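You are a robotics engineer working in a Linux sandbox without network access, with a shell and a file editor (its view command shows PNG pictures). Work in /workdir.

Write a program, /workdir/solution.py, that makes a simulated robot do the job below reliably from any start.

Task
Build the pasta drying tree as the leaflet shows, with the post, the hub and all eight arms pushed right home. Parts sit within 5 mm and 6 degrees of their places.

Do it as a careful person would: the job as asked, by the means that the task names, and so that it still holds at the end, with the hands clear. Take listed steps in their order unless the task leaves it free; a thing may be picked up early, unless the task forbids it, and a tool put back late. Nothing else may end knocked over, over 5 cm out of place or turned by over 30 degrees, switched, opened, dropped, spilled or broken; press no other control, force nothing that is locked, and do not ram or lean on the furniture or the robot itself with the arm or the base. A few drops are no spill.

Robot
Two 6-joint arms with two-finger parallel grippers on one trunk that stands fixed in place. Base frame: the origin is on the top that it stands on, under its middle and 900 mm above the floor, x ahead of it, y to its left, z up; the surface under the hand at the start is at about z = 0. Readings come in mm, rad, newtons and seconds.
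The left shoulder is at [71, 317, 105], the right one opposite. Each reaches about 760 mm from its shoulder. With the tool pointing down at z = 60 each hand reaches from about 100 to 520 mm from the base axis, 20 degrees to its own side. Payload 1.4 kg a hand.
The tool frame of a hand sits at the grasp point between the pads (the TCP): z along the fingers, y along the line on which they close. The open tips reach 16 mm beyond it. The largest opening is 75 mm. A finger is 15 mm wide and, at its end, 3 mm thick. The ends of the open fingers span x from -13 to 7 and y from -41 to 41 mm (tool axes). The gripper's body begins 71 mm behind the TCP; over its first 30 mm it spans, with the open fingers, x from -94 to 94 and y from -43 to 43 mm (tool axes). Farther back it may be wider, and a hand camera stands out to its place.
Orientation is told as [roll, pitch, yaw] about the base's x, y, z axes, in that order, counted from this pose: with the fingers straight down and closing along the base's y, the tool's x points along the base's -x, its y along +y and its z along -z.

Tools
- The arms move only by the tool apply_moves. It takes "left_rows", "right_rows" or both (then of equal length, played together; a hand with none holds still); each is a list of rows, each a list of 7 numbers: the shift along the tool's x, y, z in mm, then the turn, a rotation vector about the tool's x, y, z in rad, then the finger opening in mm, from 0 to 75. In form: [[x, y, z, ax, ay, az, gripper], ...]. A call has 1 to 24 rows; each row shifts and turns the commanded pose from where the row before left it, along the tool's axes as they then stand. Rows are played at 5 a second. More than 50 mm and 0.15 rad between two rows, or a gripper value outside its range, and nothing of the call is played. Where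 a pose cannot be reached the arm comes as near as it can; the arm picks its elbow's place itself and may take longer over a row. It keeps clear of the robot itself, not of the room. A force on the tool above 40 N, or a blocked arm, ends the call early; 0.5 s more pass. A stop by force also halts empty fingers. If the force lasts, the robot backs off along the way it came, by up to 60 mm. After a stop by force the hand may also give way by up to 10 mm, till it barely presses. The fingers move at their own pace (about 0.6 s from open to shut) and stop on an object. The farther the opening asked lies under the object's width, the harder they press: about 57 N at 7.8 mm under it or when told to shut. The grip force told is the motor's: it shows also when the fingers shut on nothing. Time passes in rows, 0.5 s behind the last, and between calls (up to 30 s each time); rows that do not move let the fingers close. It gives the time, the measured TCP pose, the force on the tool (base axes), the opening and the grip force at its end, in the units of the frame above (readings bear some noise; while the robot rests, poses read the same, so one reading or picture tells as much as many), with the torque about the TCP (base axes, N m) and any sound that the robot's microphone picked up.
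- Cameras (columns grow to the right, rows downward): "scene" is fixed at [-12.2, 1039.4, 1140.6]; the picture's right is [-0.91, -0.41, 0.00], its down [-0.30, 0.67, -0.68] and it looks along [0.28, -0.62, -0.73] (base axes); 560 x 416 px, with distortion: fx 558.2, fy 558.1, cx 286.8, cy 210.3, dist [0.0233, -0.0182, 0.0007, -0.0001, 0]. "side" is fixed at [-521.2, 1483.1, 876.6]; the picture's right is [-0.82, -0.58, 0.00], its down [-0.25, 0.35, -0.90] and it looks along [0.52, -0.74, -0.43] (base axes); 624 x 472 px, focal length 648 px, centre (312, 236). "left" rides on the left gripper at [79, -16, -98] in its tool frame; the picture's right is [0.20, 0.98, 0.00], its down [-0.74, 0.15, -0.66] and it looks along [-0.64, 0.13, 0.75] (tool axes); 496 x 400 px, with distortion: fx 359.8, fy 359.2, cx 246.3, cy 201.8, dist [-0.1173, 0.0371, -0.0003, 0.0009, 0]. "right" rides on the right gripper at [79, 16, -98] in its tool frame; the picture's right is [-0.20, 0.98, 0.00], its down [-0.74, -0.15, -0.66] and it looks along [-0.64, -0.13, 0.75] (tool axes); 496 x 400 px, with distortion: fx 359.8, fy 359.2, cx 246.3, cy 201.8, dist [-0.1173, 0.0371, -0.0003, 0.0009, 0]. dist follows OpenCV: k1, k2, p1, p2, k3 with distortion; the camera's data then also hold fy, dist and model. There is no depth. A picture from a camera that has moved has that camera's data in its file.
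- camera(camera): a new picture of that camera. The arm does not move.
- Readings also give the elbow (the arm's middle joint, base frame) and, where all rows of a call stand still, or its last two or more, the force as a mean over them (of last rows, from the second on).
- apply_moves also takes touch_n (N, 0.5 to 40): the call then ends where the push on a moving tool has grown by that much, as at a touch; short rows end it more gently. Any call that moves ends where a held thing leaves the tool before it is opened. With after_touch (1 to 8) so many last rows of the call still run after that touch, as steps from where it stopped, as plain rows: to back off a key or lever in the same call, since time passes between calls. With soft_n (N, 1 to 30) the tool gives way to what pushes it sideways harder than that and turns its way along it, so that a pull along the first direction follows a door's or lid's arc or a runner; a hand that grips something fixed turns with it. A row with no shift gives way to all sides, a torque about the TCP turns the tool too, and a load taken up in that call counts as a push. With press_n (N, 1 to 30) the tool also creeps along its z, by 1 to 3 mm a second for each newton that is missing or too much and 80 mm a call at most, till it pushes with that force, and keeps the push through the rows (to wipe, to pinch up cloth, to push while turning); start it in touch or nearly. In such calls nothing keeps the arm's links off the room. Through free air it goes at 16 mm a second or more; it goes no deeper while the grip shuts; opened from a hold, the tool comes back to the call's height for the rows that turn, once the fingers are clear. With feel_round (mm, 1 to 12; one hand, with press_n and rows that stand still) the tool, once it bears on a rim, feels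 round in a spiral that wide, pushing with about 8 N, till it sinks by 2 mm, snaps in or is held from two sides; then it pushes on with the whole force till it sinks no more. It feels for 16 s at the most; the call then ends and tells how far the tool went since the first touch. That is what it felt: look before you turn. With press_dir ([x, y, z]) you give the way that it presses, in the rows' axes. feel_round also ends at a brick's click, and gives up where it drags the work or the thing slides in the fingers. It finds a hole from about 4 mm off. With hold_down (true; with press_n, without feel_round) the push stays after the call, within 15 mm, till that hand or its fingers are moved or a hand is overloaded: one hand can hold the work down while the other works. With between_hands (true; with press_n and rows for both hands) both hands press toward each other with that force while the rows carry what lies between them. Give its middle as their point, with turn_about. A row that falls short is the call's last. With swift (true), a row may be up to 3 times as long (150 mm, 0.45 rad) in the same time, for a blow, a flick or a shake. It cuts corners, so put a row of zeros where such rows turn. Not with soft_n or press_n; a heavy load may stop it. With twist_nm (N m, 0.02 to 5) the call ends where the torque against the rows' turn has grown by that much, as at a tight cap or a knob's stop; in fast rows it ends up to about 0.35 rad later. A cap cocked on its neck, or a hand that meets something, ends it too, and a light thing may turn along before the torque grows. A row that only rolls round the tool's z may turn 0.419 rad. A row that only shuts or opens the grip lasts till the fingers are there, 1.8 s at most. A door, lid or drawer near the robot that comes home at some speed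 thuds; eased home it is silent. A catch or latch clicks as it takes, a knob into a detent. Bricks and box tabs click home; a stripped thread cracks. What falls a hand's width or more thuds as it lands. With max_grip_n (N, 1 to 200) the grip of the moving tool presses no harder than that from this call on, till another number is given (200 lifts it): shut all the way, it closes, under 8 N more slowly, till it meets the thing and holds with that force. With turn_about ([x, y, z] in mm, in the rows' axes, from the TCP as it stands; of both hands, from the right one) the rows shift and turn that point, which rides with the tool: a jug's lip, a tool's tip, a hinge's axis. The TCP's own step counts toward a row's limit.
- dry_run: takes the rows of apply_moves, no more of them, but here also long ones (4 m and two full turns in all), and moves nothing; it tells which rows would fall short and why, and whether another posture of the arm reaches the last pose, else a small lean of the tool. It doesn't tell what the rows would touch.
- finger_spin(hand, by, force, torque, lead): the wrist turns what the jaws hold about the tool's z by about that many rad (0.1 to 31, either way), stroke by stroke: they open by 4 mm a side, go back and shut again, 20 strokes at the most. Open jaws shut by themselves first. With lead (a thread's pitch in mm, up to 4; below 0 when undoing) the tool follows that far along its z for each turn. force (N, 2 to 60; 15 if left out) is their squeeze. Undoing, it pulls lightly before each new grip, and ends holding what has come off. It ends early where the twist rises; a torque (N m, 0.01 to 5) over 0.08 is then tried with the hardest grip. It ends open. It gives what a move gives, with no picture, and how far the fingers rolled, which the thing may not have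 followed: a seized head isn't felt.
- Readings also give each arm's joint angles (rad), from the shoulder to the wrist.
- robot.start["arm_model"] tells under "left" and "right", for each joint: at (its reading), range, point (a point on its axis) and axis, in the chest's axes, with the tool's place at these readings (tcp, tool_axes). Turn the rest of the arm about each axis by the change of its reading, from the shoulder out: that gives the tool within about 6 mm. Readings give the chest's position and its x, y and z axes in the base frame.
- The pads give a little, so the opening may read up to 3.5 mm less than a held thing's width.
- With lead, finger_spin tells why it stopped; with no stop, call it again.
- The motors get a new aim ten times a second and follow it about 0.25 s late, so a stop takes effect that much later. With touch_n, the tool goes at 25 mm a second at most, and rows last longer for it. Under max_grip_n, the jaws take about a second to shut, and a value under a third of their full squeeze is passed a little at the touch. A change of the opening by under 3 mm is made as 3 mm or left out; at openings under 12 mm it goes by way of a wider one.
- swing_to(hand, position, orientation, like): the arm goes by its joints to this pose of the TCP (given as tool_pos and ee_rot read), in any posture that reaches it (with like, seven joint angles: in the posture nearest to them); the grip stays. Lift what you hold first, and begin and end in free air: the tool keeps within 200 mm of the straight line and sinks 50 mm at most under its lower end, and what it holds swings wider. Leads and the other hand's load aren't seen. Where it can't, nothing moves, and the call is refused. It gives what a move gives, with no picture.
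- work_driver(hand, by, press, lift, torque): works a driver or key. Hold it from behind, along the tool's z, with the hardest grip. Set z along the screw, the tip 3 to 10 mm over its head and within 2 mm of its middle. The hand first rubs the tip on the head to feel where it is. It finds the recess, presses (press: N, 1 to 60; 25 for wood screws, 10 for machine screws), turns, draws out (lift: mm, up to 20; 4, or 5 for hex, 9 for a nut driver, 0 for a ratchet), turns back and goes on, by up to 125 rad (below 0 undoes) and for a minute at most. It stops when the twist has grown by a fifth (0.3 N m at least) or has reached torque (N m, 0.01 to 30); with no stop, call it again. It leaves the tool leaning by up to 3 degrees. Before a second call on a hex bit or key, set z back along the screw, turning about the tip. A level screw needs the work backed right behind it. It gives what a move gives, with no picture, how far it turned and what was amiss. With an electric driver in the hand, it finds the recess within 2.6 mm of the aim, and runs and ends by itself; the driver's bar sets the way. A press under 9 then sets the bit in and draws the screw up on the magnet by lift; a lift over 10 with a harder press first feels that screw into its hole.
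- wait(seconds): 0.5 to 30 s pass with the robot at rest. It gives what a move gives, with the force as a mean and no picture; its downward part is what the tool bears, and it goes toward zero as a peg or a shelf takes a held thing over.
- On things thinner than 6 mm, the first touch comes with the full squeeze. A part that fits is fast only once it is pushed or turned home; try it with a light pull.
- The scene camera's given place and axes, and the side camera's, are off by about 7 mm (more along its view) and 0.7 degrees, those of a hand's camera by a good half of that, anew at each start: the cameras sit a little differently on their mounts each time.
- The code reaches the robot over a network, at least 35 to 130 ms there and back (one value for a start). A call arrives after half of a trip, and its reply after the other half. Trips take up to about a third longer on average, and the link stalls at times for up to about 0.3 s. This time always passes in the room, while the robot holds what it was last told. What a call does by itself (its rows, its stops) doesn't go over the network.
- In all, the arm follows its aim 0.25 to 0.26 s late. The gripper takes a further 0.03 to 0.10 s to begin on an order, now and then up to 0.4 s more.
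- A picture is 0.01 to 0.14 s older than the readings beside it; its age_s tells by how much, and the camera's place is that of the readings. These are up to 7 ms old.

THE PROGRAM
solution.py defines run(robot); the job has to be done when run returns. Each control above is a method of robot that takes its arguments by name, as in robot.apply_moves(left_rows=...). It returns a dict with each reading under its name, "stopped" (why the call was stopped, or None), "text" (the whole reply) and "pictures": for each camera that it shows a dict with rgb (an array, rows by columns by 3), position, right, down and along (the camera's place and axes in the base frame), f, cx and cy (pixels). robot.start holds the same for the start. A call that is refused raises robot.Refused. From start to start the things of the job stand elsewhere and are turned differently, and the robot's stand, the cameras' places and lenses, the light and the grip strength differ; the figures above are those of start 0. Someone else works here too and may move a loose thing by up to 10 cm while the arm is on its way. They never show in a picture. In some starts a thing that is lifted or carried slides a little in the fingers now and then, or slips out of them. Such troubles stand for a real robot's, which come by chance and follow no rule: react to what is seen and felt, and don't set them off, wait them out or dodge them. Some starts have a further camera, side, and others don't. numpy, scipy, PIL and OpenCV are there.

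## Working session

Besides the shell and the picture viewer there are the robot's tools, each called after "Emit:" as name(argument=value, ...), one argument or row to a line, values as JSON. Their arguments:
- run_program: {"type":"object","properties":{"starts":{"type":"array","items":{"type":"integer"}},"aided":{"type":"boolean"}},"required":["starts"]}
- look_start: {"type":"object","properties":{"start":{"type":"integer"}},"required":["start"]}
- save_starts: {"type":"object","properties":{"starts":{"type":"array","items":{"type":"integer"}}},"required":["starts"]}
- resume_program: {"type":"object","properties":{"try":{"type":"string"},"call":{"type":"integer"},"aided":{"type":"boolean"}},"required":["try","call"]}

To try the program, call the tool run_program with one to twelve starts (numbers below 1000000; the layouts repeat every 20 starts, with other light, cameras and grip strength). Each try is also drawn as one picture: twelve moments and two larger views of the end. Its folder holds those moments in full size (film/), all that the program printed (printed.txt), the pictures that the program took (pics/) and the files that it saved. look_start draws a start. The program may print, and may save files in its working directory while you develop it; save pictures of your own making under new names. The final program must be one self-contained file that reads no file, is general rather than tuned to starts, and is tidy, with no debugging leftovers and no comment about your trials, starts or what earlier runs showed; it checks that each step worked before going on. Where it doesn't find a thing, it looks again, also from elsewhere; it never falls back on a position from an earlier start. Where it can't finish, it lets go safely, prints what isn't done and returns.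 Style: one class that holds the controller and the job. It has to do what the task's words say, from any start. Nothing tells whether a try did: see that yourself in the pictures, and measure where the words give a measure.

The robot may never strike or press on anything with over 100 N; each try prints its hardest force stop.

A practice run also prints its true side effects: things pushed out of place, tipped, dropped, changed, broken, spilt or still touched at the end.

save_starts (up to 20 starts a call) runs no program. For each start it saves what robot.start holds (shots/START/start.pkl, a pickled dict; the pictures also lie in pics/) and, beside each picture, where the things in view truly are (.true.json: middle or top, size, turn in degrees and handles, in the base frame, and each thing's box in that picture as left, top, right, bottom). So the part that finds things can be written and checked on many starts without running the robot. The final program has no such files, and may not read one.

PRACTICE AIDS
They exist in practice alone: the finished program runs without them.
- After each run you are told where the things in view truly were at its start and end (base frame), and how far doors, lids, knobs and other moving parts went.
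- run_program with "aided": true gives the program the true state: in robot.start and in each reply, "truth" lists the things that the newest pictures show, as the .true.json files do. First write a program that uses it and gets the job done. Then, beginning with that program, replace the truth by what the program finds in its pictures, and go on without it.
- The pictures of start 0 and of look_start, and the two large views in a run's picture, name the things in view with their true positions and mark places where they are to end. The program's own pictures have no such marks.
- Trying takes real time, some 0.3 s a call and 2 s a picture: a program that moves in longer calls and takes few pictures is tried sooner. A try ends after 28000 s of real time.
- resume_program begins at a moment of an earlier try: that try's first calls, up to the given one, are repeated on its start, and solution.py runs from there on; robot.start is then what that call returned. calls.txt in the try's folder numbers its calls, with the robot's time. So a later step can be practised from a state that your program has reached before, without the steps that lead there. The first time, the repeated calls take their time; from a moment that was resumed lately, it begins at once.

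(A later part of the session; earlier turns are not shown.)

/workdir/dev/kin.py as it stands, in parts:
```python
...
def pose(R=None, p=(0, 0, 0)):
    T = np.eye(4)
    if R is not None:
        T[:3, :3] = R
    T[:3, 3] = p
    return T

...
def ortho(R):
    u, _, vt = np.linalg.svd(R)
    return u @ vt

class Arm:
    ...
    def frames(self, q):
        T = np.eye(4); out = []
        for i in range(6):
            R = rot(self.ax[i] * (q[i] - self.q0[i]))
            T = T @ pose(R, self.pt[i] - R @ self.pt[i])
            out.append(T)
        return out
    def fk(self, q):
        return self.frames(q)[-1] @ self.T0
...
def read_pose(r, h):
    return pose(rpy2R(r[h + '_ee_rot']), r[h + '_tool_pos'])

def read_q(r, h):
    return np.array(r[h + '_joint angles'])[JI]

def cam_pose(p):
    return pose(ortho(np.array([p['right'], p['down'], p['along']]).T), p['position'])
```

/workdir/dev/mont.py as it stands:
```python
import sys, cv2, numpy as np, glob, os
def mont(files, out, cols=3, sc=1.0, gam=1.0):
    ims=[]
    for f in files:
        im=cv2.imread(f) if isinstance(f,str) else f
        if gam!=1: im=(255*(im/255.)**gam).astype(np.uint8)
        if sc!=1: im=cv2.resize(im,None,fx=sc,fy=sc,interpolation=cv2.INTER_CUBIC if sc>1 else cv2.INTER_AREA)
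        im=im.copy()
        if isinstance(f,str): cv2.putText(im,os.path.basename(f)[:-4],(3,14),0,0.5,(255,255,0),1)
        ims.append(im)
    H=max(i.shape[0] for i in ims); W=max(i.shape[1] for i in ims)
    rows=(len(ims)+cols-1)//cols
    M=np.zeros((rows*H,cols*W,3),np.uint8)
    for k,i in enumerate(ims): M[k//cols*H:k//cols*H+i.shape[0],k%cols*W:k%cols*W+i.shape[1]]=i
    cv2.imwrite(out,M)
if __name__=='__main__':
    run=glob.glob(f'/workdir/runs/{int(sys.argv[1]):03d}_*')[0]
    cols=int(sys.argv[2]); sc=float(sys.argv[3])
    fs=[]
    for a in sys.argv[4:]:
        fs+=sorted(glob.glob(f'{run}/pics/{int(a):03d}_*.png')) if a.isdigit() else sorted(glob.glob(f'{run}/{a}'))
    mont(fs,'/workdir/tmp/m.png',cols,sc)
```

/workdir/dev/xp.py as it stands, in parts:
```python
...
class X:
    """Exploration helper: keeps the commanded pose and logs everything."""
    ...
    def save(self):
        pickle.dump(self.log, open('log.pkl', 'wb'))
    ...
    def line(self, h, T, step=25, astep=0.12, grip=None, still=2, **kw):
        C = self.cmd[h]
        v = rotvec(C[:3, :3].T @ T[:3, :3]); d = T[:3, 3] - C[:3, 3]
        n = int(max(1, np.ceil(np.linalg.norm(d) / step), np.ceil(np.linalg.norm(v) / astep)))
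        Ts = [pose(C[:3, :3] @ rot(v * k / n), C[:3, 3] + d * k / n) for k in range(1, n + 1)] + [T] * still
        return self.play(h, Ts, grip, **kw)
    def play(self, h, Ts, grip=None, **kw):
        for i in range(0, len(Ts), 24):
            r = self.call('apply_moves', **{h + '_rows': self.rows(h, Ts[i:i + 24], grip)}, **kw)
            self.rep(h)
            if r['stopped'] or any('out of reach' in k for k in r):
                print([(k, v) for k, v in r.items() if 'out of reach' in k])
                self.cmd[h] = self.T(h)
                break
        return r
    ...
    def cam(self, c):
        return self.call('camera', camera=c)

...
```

View /workdir/tmp/m.png

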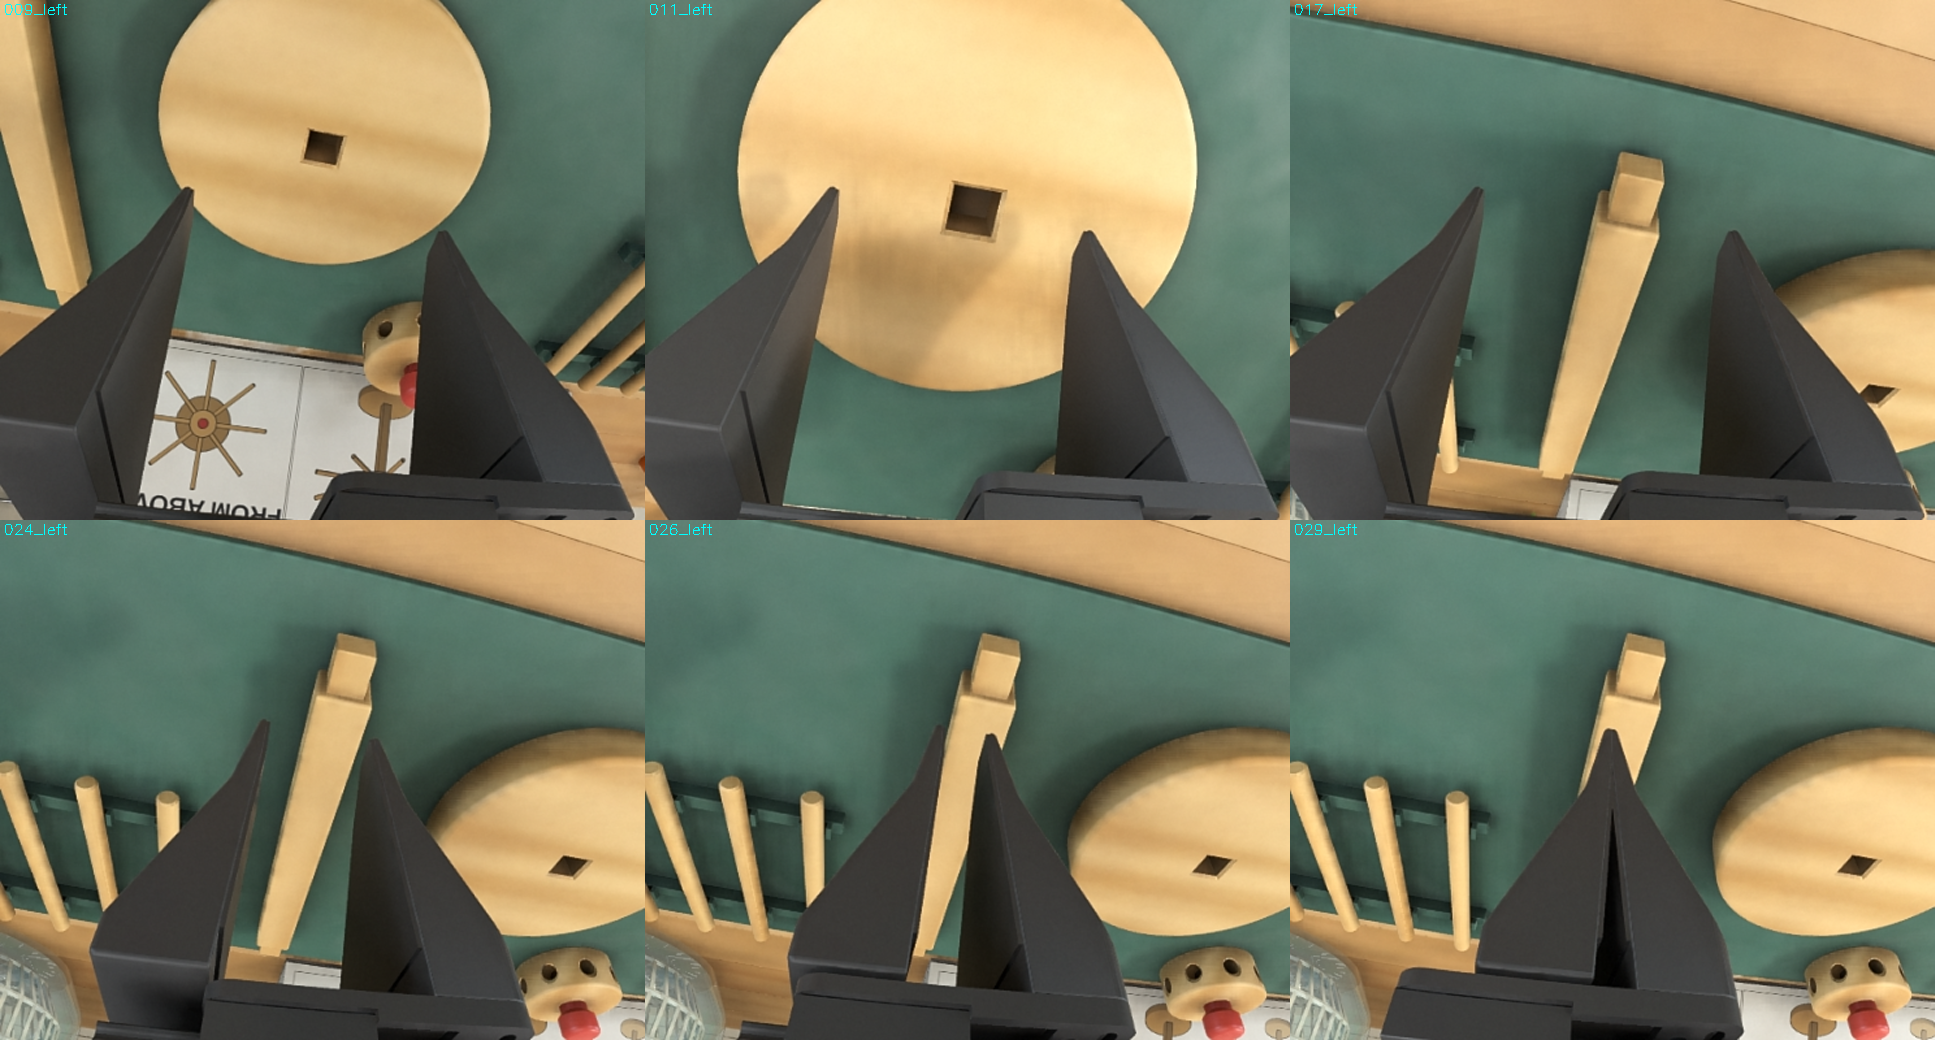

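View /workdir/tmp/m1.png

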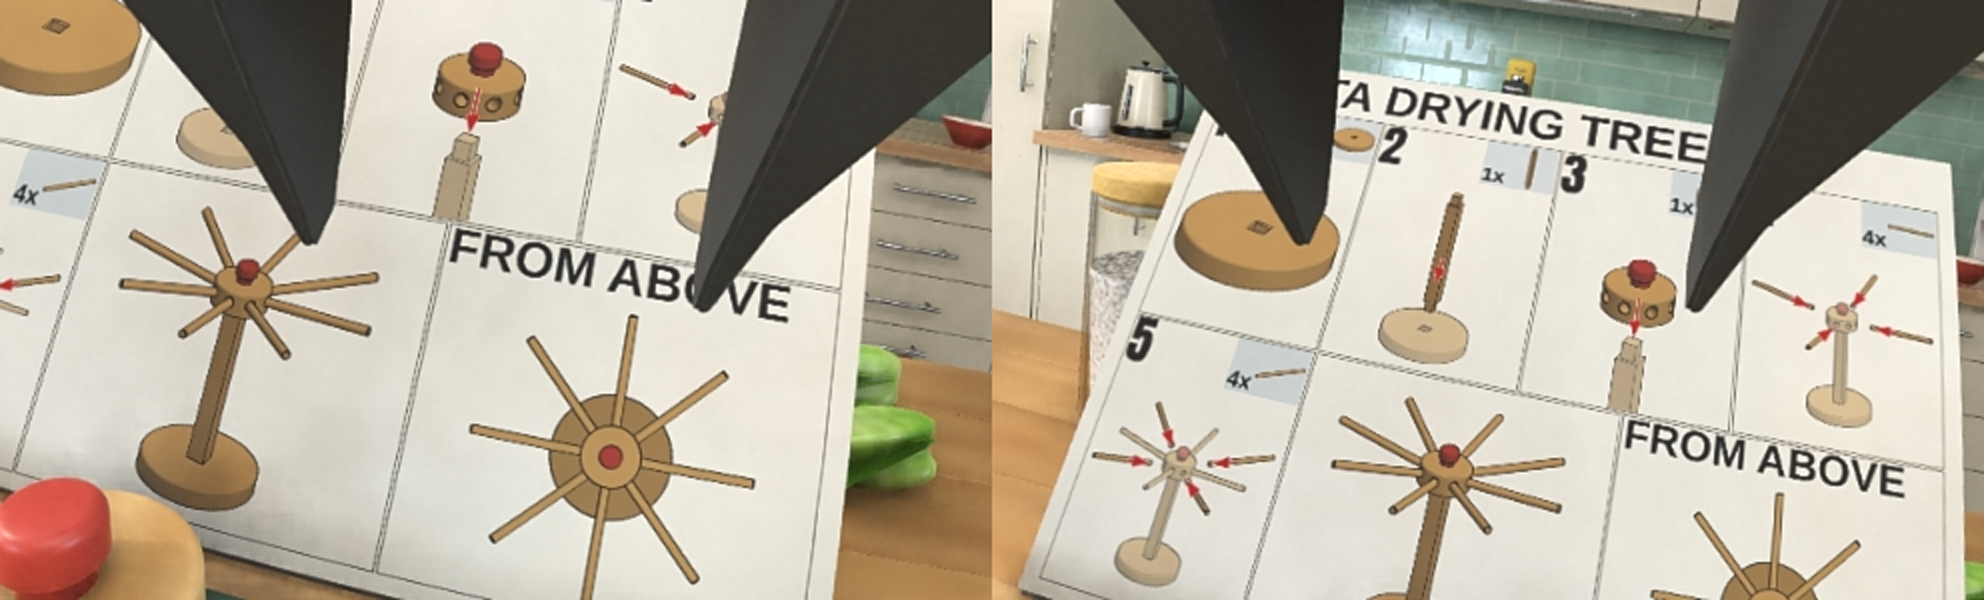

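```bash
cd /workdir; cat > dev/cam.py <<'EOF'
import numpy as np, cv2
from kin import *
class Cam:
    def __init__(self, p):
        self.rgb = p['rgb']; self.h, self.w = self.rgb.shape[:2]
        self.K = np.array([[p['f'], 0, p['cx']], [0, p.get('fy', p['f']), p['cy']], [0, 0, 1.0]])
        self.dist = np.array(p.get('dist', np.zeros(5)), float)
        self.T = cam_pose(p)
    def pix(self, Pc):
        z = np.maximum(Pc[..., 2], 1.0)
        x, y = Pc[..., 0] / z, Pc[..., 1] / z
        k1, k2, p1, p2, k3 = self.dist
        r = np.minimum(x * x + y * y, 1.5)
        g = 1 + r * (k1 + r * (k2 + r * k3))
        u = x * g + 2 * p1 * x * y + p2 * (r + 2 * x * x)
        v = y * g + p1 * (r + 2 * y * y) + 2 * p2 * x * y
        return np.stack([self.K[0, 0] * u + self.K[0, 2], self.K[1, 1] * v + self.K[1, 2]], -1)
    def project(self, P, T=None):
        T = self.T if T is None else T
        return self.pix((np.asarray(P, float) - T[:3, 3]) @ T[:3, :3])
    def rays(self, uv):
        n = cv2.undistortPointsIter(np.asarray(uv, float).reshape(-1, 1, 2), self.K, self.dist, None, None, (3, 30, 1e-9)).reshape(-1, 2)
        return np.c_[n, np.ones(len(n))]
def tf(T, P): return np.asarray(P, float) @ T[:3, :3].T + T[:3, 3]
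EOF
python3 - <<'EOF'
import sys; sys.path.insert(0,'dev')
from cam import *
import pickle
np.set_printoptions(suppress=True,precision=1,linewidth=150)
# overlay tool-frame grid on side pictures
out=[]
for i,crop in ((3,(0,340,340,624)),(2,(20,360,0,284)),(1,(0,340,90,374))):
    s=pickle.load(open(f'shots/{i}/start.pkl','rb')); c=Cam(s['pictures']['side'])
    T=read_pose(s,'left'); A=Arm(s,'left'); sc=2.4
    im=(255*(c.rgb[:,:,::-1]/255.)**0.6).astype(np.uint8)
    im=cv2.resize(im,None,fx=sc,fy=sc,interpolation=cv2.INTER_CUBIC)
    def L(a,b,col):
        p=(c.project(tf(T,[a,b]))+.5)*sc-.5
        cv2.line(im,tuple(p[0].astype(int)),tuple(p[1].astype(int)),col,1)
    if i!=2:
        y=40
        for x in range(-100,101,20): L([x,y,20],[x,y,-120],(0,255,255) if x else (0,0,255))
        for z in range(-120,21,20): L([-100,y,z],[100,y,z],(0,255,255) if z else (0,0,255))
    else:
        for y in range(-80,81,20): L([10,y,20],[10,y,-120],(0,255,255) if y else (0,0,255))
        for z in range(-120,21,20): L([10,-80,z],[10,80,z],(0,255,255) if z else (0,0,255))
    for p in list(A.pt)+[cam_pose(s['pictures']['left'])[:3,3]]:
        cv2.circle(im,tuple((c.project(p)*sc).astype(int)),4,(255,0,255),-1)
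    out.append(im[int(crop[0]*sc):int(crop[0]*sc)+816,int(crop[2]*sc):int(crop[2]*sc)+680])
cv2.imwrite('tmp/m.png',np.hstack(out))
EOF
```

```text
(no output)
```

View /workdir/tmp/m.png

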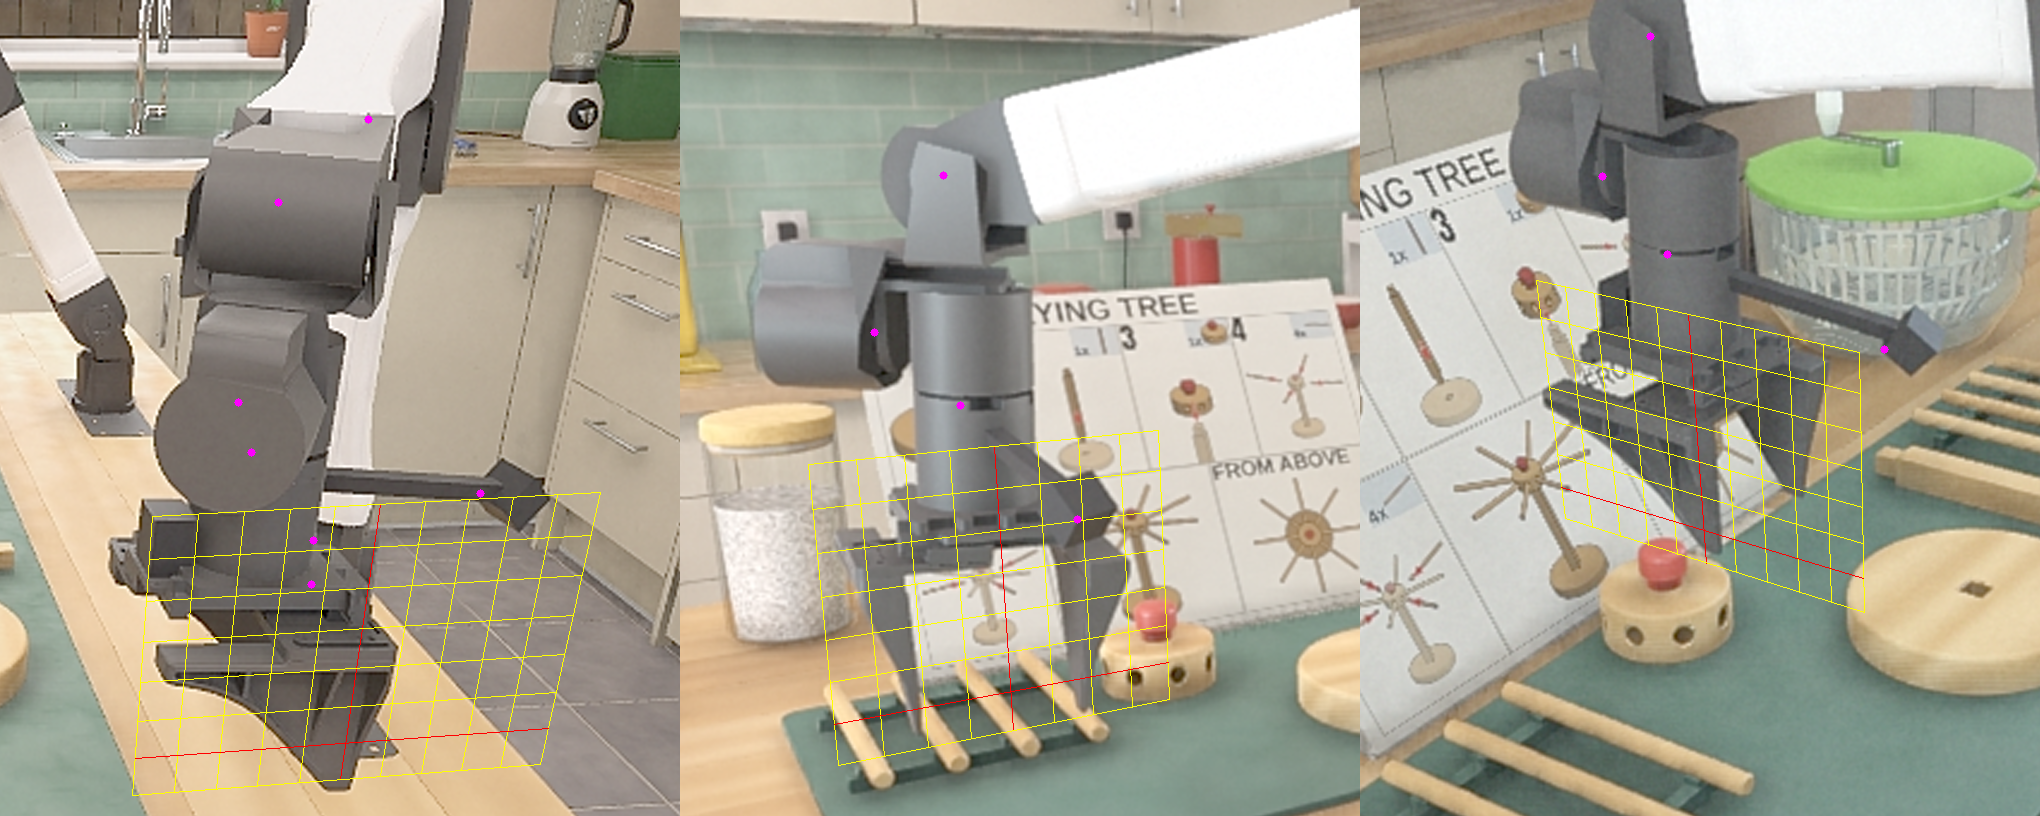

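```bash
cd /workdir; cat > dev/body.py <<'EOF'
import numpy as np
from cam import *
def chain(a, b, r, step=None):
    a, b = np.array(a, float), np.array(b, float)
    n = int(np.ceil(np.linalg.norm(b - a) / (step or r * 0.9))) + 1
    return np.c_[np.linspace(a, b, n), np.full(n, r)]
def hand_spheres(hand, w):
    sy = -1 if hand == 'left' else 1
    S = [chain([-44, 0, -180], [-44, 0, -110], 31), chain([-10, 3 * sy, -118], [70, 15 * sy, -108], 8, 12), [[86, 17 * sy, -106, 17]]]
    for y in (-28, 0, 28):
        S.append(chain([-80, y, -86], [-8, y, -86], 19, 18))
    for s in (-1, 1):
        y = s * w / 2
        S += [[[-2, y + s * 1, 10, 6], [-3, y + s * 2, 0, 8], [-4, y + s * 3, -12, 11], [-3, y + s * 5, -27, 13], [-20, y + s * 5, -30, 11], [-3, y + s * 9, -44, 15], [-28, y + s * 8, -45, 14]],
              chain([-78, y + s * 12, -63], [-2, y + s * 13, -60], 15, 19)]
    return np.vstack(S)
class Body:
    def __init__(self, A, hand):
        self.A, self.hand = A, hand
        sh, el, wr, yw = A.pt[1], A.pt[2], A.pt[3], A.pt[4]
        lat = A.ax[1]
        fore = (wr - el) / np.linalg.norm(wr - el)
        bend = el + rot(-lat * np.arctan2(60, 245)) @ rot(lat*np.arctan2(60,245)) @ fore * 0
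        f = rot(lat * np.arctan2(60, 245)) @ fore
        knee = wr - 245 * f
        roll = A.pt[5] + A.ax[5] * ((yw - A.pt[5]) @ A.ax[5])
        out = (yw - roll) / np.linalg.norm(yw - roll)
        self.links = [chain(A.pt[0] * [1, 1, 0] + [0, 0, 20], sh, 45), chain(sh, el, 38), np.vstack([chain(el, knee, 42), chain(knee, wr, 34)]),
                      np.vstack([chain(wr - 12 * lat, wr + 12 * lat, 36), chain(roll + 45 * out, roll + 62 * out, 37), chain(wr, roll, 36)])]
        self.sp = {}
    def spheres(self, q, w=75):
        F = self.A.frames(q)
        if w not in self.sp: self.sp[w] = hand_spheres(self.hand, w)
        H = self.sp[w]
        return [np.c_[tf(F[i], L[:, :3]), L[:, 3]] for i, L in enumerate(self.links)] + [np.c_[tf(F[5] @ self.A.T0, H[:, :3]), H[:, 3]]]
def d_box(S, c, half):
    d = np.abs(S[:, :3] - c) - half
    return np.linalg.norm(np.maximum(d, 0), axis=1) + np.minimum(d.max(1), 0) - S[:, 3]
def d_seg(S, a, b, r):
    a, b = np.array(a, float), np.array(b, float); d = b - a
    t = np.clip((S[:, :3] - a) @ d / (d @ d), 0, 1)
    return np.linalg.norm(S[:, :3] - a - t[:, None] * d, axis=1) - r - S[:, 3]
def d_cyl(S, c, r, z0, z1):
    d = np.c_[np.linalg.norm(S[:, :2] - c[:2], axis=1) - r, np.abs(S[:, 2] - (z0 + z1) / 2) - (z1 - z0) / 2]
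    return np.linalg.norm(np.maximum(d, 0), axis=1) + np.minimum(d.max(1), 0) - S[:, 3]
def d_ss(A, B):
    return (np.linalg.norm(A[:, None, :3] - B[None, :, :3], axis=2) - A[:, None, 3] - B[None, :, 3])
CAMT = {h: pose(ortho(np.array([[0.203 * s, 0.979, 0], [-0.738, 0.153 * s, -0.657], [-0.643, 0.133 * s, 0.754]]).T), [78.6, -16.25 * s, -97.9]) for h, s in (('left', 1), ('right', -1))}
EOF
python3 - <<'EOF'
import sys; sys.path.insert(0,'dev')
from body import *
import pickle
out=[]
for i,crop in ((3,(0,340,340,624)),(2,(0,360,0,284)),(1,(0,340,90,374))):
    s=pickle.load(open(f'shots/{i}/start.pkl','rb')); c=Cam(s['pictures']['side'])
    A=Arm(s,'left'); B=Body(A,'left'); sc=1.2
    im=(255*(c.rgb[:,:,::-1]/255.)**0.6).astype(np.uint8)
    im=cv2.resize(im,None,fx=sc,fy=sc,interpolation=cv2.INTER_CUBIC)
    for p in np.vstack(B.spheres(read_q(s,'left'))):
        z=(p[:3]-c.T[:3,3])@c.T[:3,2]
        cv2.circle(im,tuple((c.project(p[:3])*sc).astype(int)),int(p[3]*c.K[0,0]/z*sc),(255,0,255),1)
    out.append(im[:,:640] if i!=3 else im[:,-640:])
cv2.imwrite('tmp/m.png',np.hstack(out))
EOF
```

```text
(no output)
```

View /workdir/tmp/m.png

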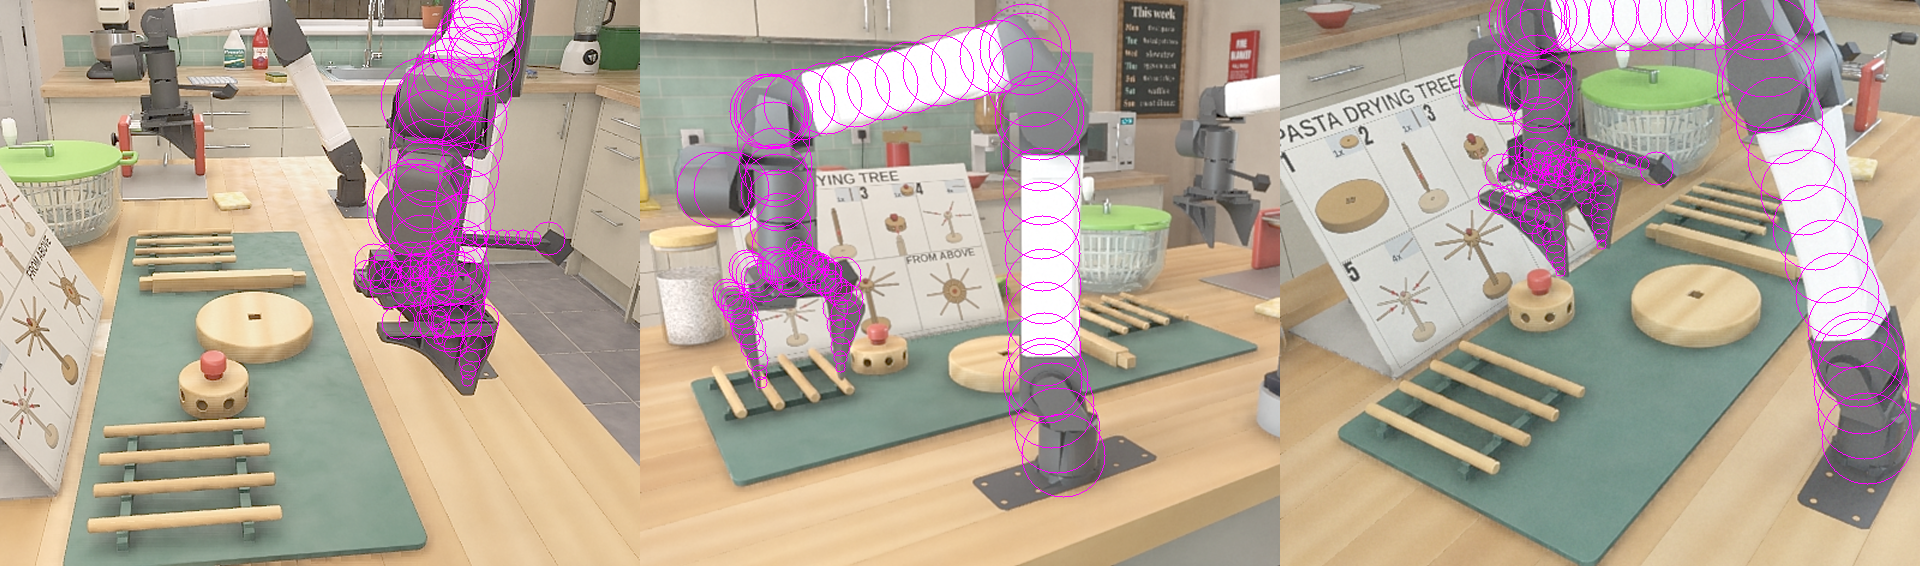

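```bash
cd /workdir; cat > solution.py <<'EOF'
import sys, os
sys.path.insert(0, '/workdir/dev')
from xp import *
from body import *

def run(robot):
    x = X(robot)
    tr = {t['name']: t for t in robot.start['truth']}
    post = np.array(tr['drying tree post']['centre']); foot = post + [-35, 150, 14]
    rng = np.random.default_rng(int(post[1]) + int(robot.start['left_tool_pos'][2] * 10))
    try:
        for h in ('left', 'right'):
            A = x.arm[h]; B = Body(A, h)
            o = 'right' if h == 'left' else 'left'
            other = np.vstack(Body(x.arm[o], o).spheres(x.q(o)))
            def clear(q):
                L = B.spheres(q); S = np.vstack(L[2:])
                return min((S[:, 2] - S[:, 3]).min() - 72, d_box(S, foot + [340, 80, 100], [100, 230, 140]).min() - 10, d_cyl(S, foot + [340, -440, 0], 160, 0, 215).min() - 10,
                           d_ss(S, other).min() - 30, d_ss(L[4], np.vstack(L[:2])).min() - 15, d_seg(S, [20, 0, 0], [20, 0, 900], 60).min(), S[:, 0].min() - 30, (d_box(S, foot + [100, -720, 0], [150, 120, 170]).min() if h == 'right' else 9))
            qs = []
            while len(qs) < (36 if h == 'left' else 16):
                q = rng.uniform(A.lim[:, 0] + .08, A.lim[:, 1] - .08)
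                C = A.fk(q) @ CAMT[h]
                if C[2, 2] > -0.45: continue
                t = (20 - C[2, 3]) / C[2, 2]; hit = C[:3, 3] + t * C[:3, 2]
                if not 150 < t < 480 or np.linalg.norm(hit[:2] - (foot[:2] + [70, 10 if h == 'left' else -120])) > 70: continue
                if abs(q[0]) > 1.4 or clear(q) < 0: continue
                qs.append(q)
            q0 = home = x.q(h)
            up = home + [0, -0.3, 0, -0.3, 0, 0]
            def go(q):
                n = int(np.abs(q - q0).max() / 0.05) + 1
                x.play(h, [A.fk(q0 + (q - q0) * k / n) for k in range(1, n + 1)] + [A.fk(q)] * 2)
            go(up); q0 = up; seq = []
            while qs:
                qs.sort(key=lambda q: np.abs(q - q0).max())
                for k, q in enumerate(qs):
                    if all(clear(q0 + (q - q0) * t) > -5 for t in np.linspace(0, 1, 15)): break
                else:
                    break
                qs.pop(k); go(q); seq.append(q0); q0 = q
                if x.r['stopped']: return
                x.cam(h)
            for k in range(len(seq)):
                if all(clear(q0 + (up - q0) * t) > -5 for t in np.linspace(0, 1, 15)): break
                q = seq.pop(); go(q); q0 = q
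            go(up); q0 = up
            if h == 'left': go(np.array([-0.9, 0, 1.5, 1.2, 1.57, 0]))
    finally:
        x.save()
EOF
sed -i 's/            self.rep(h)$/            if not getattr(self, "quiet", 0) or r["stopped"]: self.rep(h)/' dev/xp.py; sed -i 's/    tr = {t/    x.quiet = 1\n    tr = {t/' solution.py
```

```text
(no output)
```

Emit:
run_program(
  starts=[1,9],
  aided=true,
)

```text
start 1: the program ran to its end; ended at 258 s after 115 calls; force stops 0; side effects: none; picture: runs/005_start1/film.png
truly, at the start (base frame, mm): drying tree post middle [360.0, 20.0, 20.0], turned -90.0 degrees; drying tree hub middle [485.0, 276.0, 38.0], turned 10.0 degrees; drying arm middle [420.0, 394.0, 24.0], turned -90.0 degrees; drying arm middle [420.0, 438.0, 24.0], turned -90.0 degrees; drying arm middle [420.0, 482.0, 24.0], turned -90.0 degrees; drying arm middle [420.0, 526.0, 24.0], turned -90.0 degrees; drying arm middle [420.0, -56.0, 24.0], turned -90.0 degrees; drying arm middle [420.0, -100.0, 24.0], turned -90.0 degrees; drying arm middle [420.0, -144.0, 24.0], turned -90.0 degrees; drying arm middle [420.0, -188.0, 24.0], turned -90.0 degrees; green pastry board middle [365.0, 170.0, 12.0], turned -90.0 degrees; drying tree foot middle [325.0, 170.0, 21.0], turned -90.0 degrees; pasta dough piece middle [320.0, -410.0, 8.0], turned 100.0 degrees; drying tree leaflet middle [640.0, 250.0, 133.0], turned -90.0 degrees; salad spinner lid middle [658.0, -270.0, 143.0], turned to -0.0 degrees (shut 0.0, open 100.0); spinner basket middle [660.0, -270.0, 57.0], turned to 0.0 degrees (shut 0.0, open 360.0)
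truly, at the end (base frame, mm): drying tree post middle [360.0, 20.0, 20.0], turned -90.0 degrees; drying tree hub middle [485.0, 276.0, 38.0], turned 10.0 degrees; drying arm middle [420.0, 394.0, 24.0], turned -90.0 degrees; drying arm middle [420.0, 438.0, 24.0], turned -90.0 degrees; drying arm middle [420.0, 482.0, 24.0], turned -90.0 degrees; drying arm middle [420.0, 526.0, 24.0], turned -90.0 degrees; drying arm middle [420.0, -56.0, 24.0], turned -90.0 degrees; drying arm middle [420.0, -100.0, 24.0], turned -90.0 degrees; drying arm middle [420.0, -144.0, 24.0], turned -90.0 degrees; drying arm middle [420.0, -188.0, 24.0], turned -90.0 degrees; salad spinner lid middle [658.0, -270.0, 143.0], turned to -0.0 degrees (shut 0.0, open 100.0); bean cup middle [289.0, 749.0, 35.0], turned 120.0 degrees; salad spinner crank middle [707.0, -270.0, 184.0], turned to 0.0 degrees (shut 0.0, open 360.0); spinner basket middle [660.0, -270.0, 57.0], turned to 0.0 degrees (shut 0.0, open 360.0); pasta dough piece middle [320.0, -410.0, 8.0], turned 100.0 degrees; salad spinner middle [669.0, -270.0, 70.0], turned -90.0 degrees
truly, parts that move: salad spinner lid turns from 0 (shut) to 100 (open) degrees: -0 at the start, -0 to -0 on the way, -0 at the end; spinner basket turns from 0 (shut) to 360 (open) degrees: 0 at the start, 0 to 0 on the way, 0 at the end; salad spinner crank turns from 0 (shut) to 360 (open) degrees: 0 at the start, 0 to 0 on the way, 0 at the end

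start 9: the program ran to its end; ended at 271 s after 117 calls; force stops 0; side effects: none; picture: runs/005_start9/film.png
truly, at the start (base frame, mm): drying tree post middle [310.0, 120.0, 20.0], turned -90.0 degrees; drying tree hub middle [390.0, 415.0, 38.0], turned -90.0 degrees; drying arm middle [370.0, 494.0, 24.0], turned -90.0 degrees; drying arm middle [370.0, 538.0, 24.0], turned -90.0 degrees; drying arm middle [370.0, 582.0, 24.0], turned -90.0 degrees; drying arm middle [370.0, 626.0, 24.0], turned -90.0 degrees; drying arm middle [370.0, 44.0, 24.0], turned -90.0 degrees; drying arm middle [370.0, 0.0, 24.0], turned -90.0 degrees; drying arm middle [370.0, -44.0, 24.0], turned -90.0 degrees; drying arm middle [370.0, -88.0, 24.0], turned -90.0 degrees; pasta dough piece middle [270.0, -310.0, 8.0], turned 100.0 degrees; salad spinner lid middle [608.0, -170.0, 143.0], turned to -0.0 degrees (shut 0.0, open 100.0); spinner basket middle [610.0, -170.0, 57.0], turned to 0.0 degrees (shut 0.0, open 360.0); salad spinner middle [619.0, -170.0, 70.0], turned -90.0 degrees; salad spinner crank middle [657.0, -170.0, 184.0], turned to 0.0 degrees (shut 0.0, open 360.0); drying tree foot middle [275.0, 270.0, 21.0], turned -90.0 degrees
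truly, at the end (base frame, mm): drying tree post middle [310.0, 120.0, 20.0], turned -90.0 degrees; drying tree hub middle [390.0, 415.0, 38.0], turned -90.0 degrees; drying arm middle [370.0, 494.0, 24.0], turned -90.0 degrees; drying arm middle [370.0, 538.0, 24.0], turned -90.0 degrees; drying arm middle [370.0, 582.0, 24.0], turned -90.0 degrees; drying arm middle [370.0, 626.0, 24.0], turned -90.0 degrees; drying arm middle [370.0, 44.0, 24.0], turned -90.0 degrees; drying arm middle [370.0, 0.0, 24.0], turned -90.0 degrees; drying arm middle [370.0, -44.0, 24.0], turned -90.0 degrees; drying arm middle [370.0, -88.0, 24.0], turned -90.0 degrees; salad spinner lid middle [608.0, -170.0, 143.0], turned to -0.0 degrees (shut 0.0, open 100.0); salad spinner crank middle [657.0, -170.0, 184.0], turned to 0.0 degrees (shut 0.0, open 360.0); spinner basket middle [610.0, -170.0, 57.0], turned to 0.0 degrees (shut 0.0, open 360.0); salad spinner middle [619.0, -170.0, 70.0], turned -90.0 degrees; pasta dough piece middle [270.0, -310.0, 8.0], turned 100.0 degrees; drying tree foot middle [275.0, 270.0, 21.0], turned -90.0 degrees
truly, parts that move: salad spinner lid turns from 0 (shut) to 100 (open) degrees: -0 at the start, -0 to -0 on the way, -0 at the end; spinner basket turns from 0 (shut) to 360 (open) degrees: 0 at the start, 0 to 0 on the way, 0 at the end; salad spinner crank turns from 0 (shut) to 360 (open) degrees: 0 at the start, 0 to 0 on the way, 0 at the end
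```

```bash
cd /workdir; python3 - <<'EOF'
import sys; sys.path.insert(0,'dev')
import pickle, cv2, numpy as np
from mont import mont
L=pickle.load(open('runs/005_start9/log.pkl','rb'))
ims=[list(r['pictures'].values())[0]['rgb'][:,:,::-1] for n,k,r in L if n=='camera']
print(len(ims))
mont(ims[::3][:15],'tmp/m.png',5,0.8)
L=pickle.load(open('runs/004_start1/log.pkl','rb'))
im=L[13][2]['pictures']['left']['rgb']
print(im[150,230:245].T); print(im[150,275:290].T)
a=cv2.imread('runs/004_start1/pics/011_left.png')[120:200,210:300]
b=cv2.imread('shots/1/pics/000_left.png')[115:240,135:260]
c=cv2.imread('runs/004_start1/pics/017_left.png')[105:195,220:310]
mont([cv2.resize(a,None,fx=6,fy=6,interpolation=cv2.INTER_CUBIC),cv2.resize(b,None,fx=5,fy=5,interpolation=cv2.INTER_CUBIC),cv2.resize(c,None,fx=6,fy=6,interpolation=cv2.INTER_CUBIC)],'tmp/m1.png',3)
EOF
```

```text
52
[[ 48  48  84 152 164 200 220 228 234 235 237 239 242 242 241]
 [ 63  57  84 140 141 168 183 187 192 193 195 198 199 200 201]
 [ 55  45  61 106  97 117 124 125 126 128 129 132 134 133 134]]
[[59 59 59 59 60 61 63 64 64 66 68 69 70 71 72]
 [66 73 75 76 77 79 81 83 83 85 87 89 91 91 92]
 [48 61 63 64 65 67 68 69 69 71 73 75 76 77 78]]
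```

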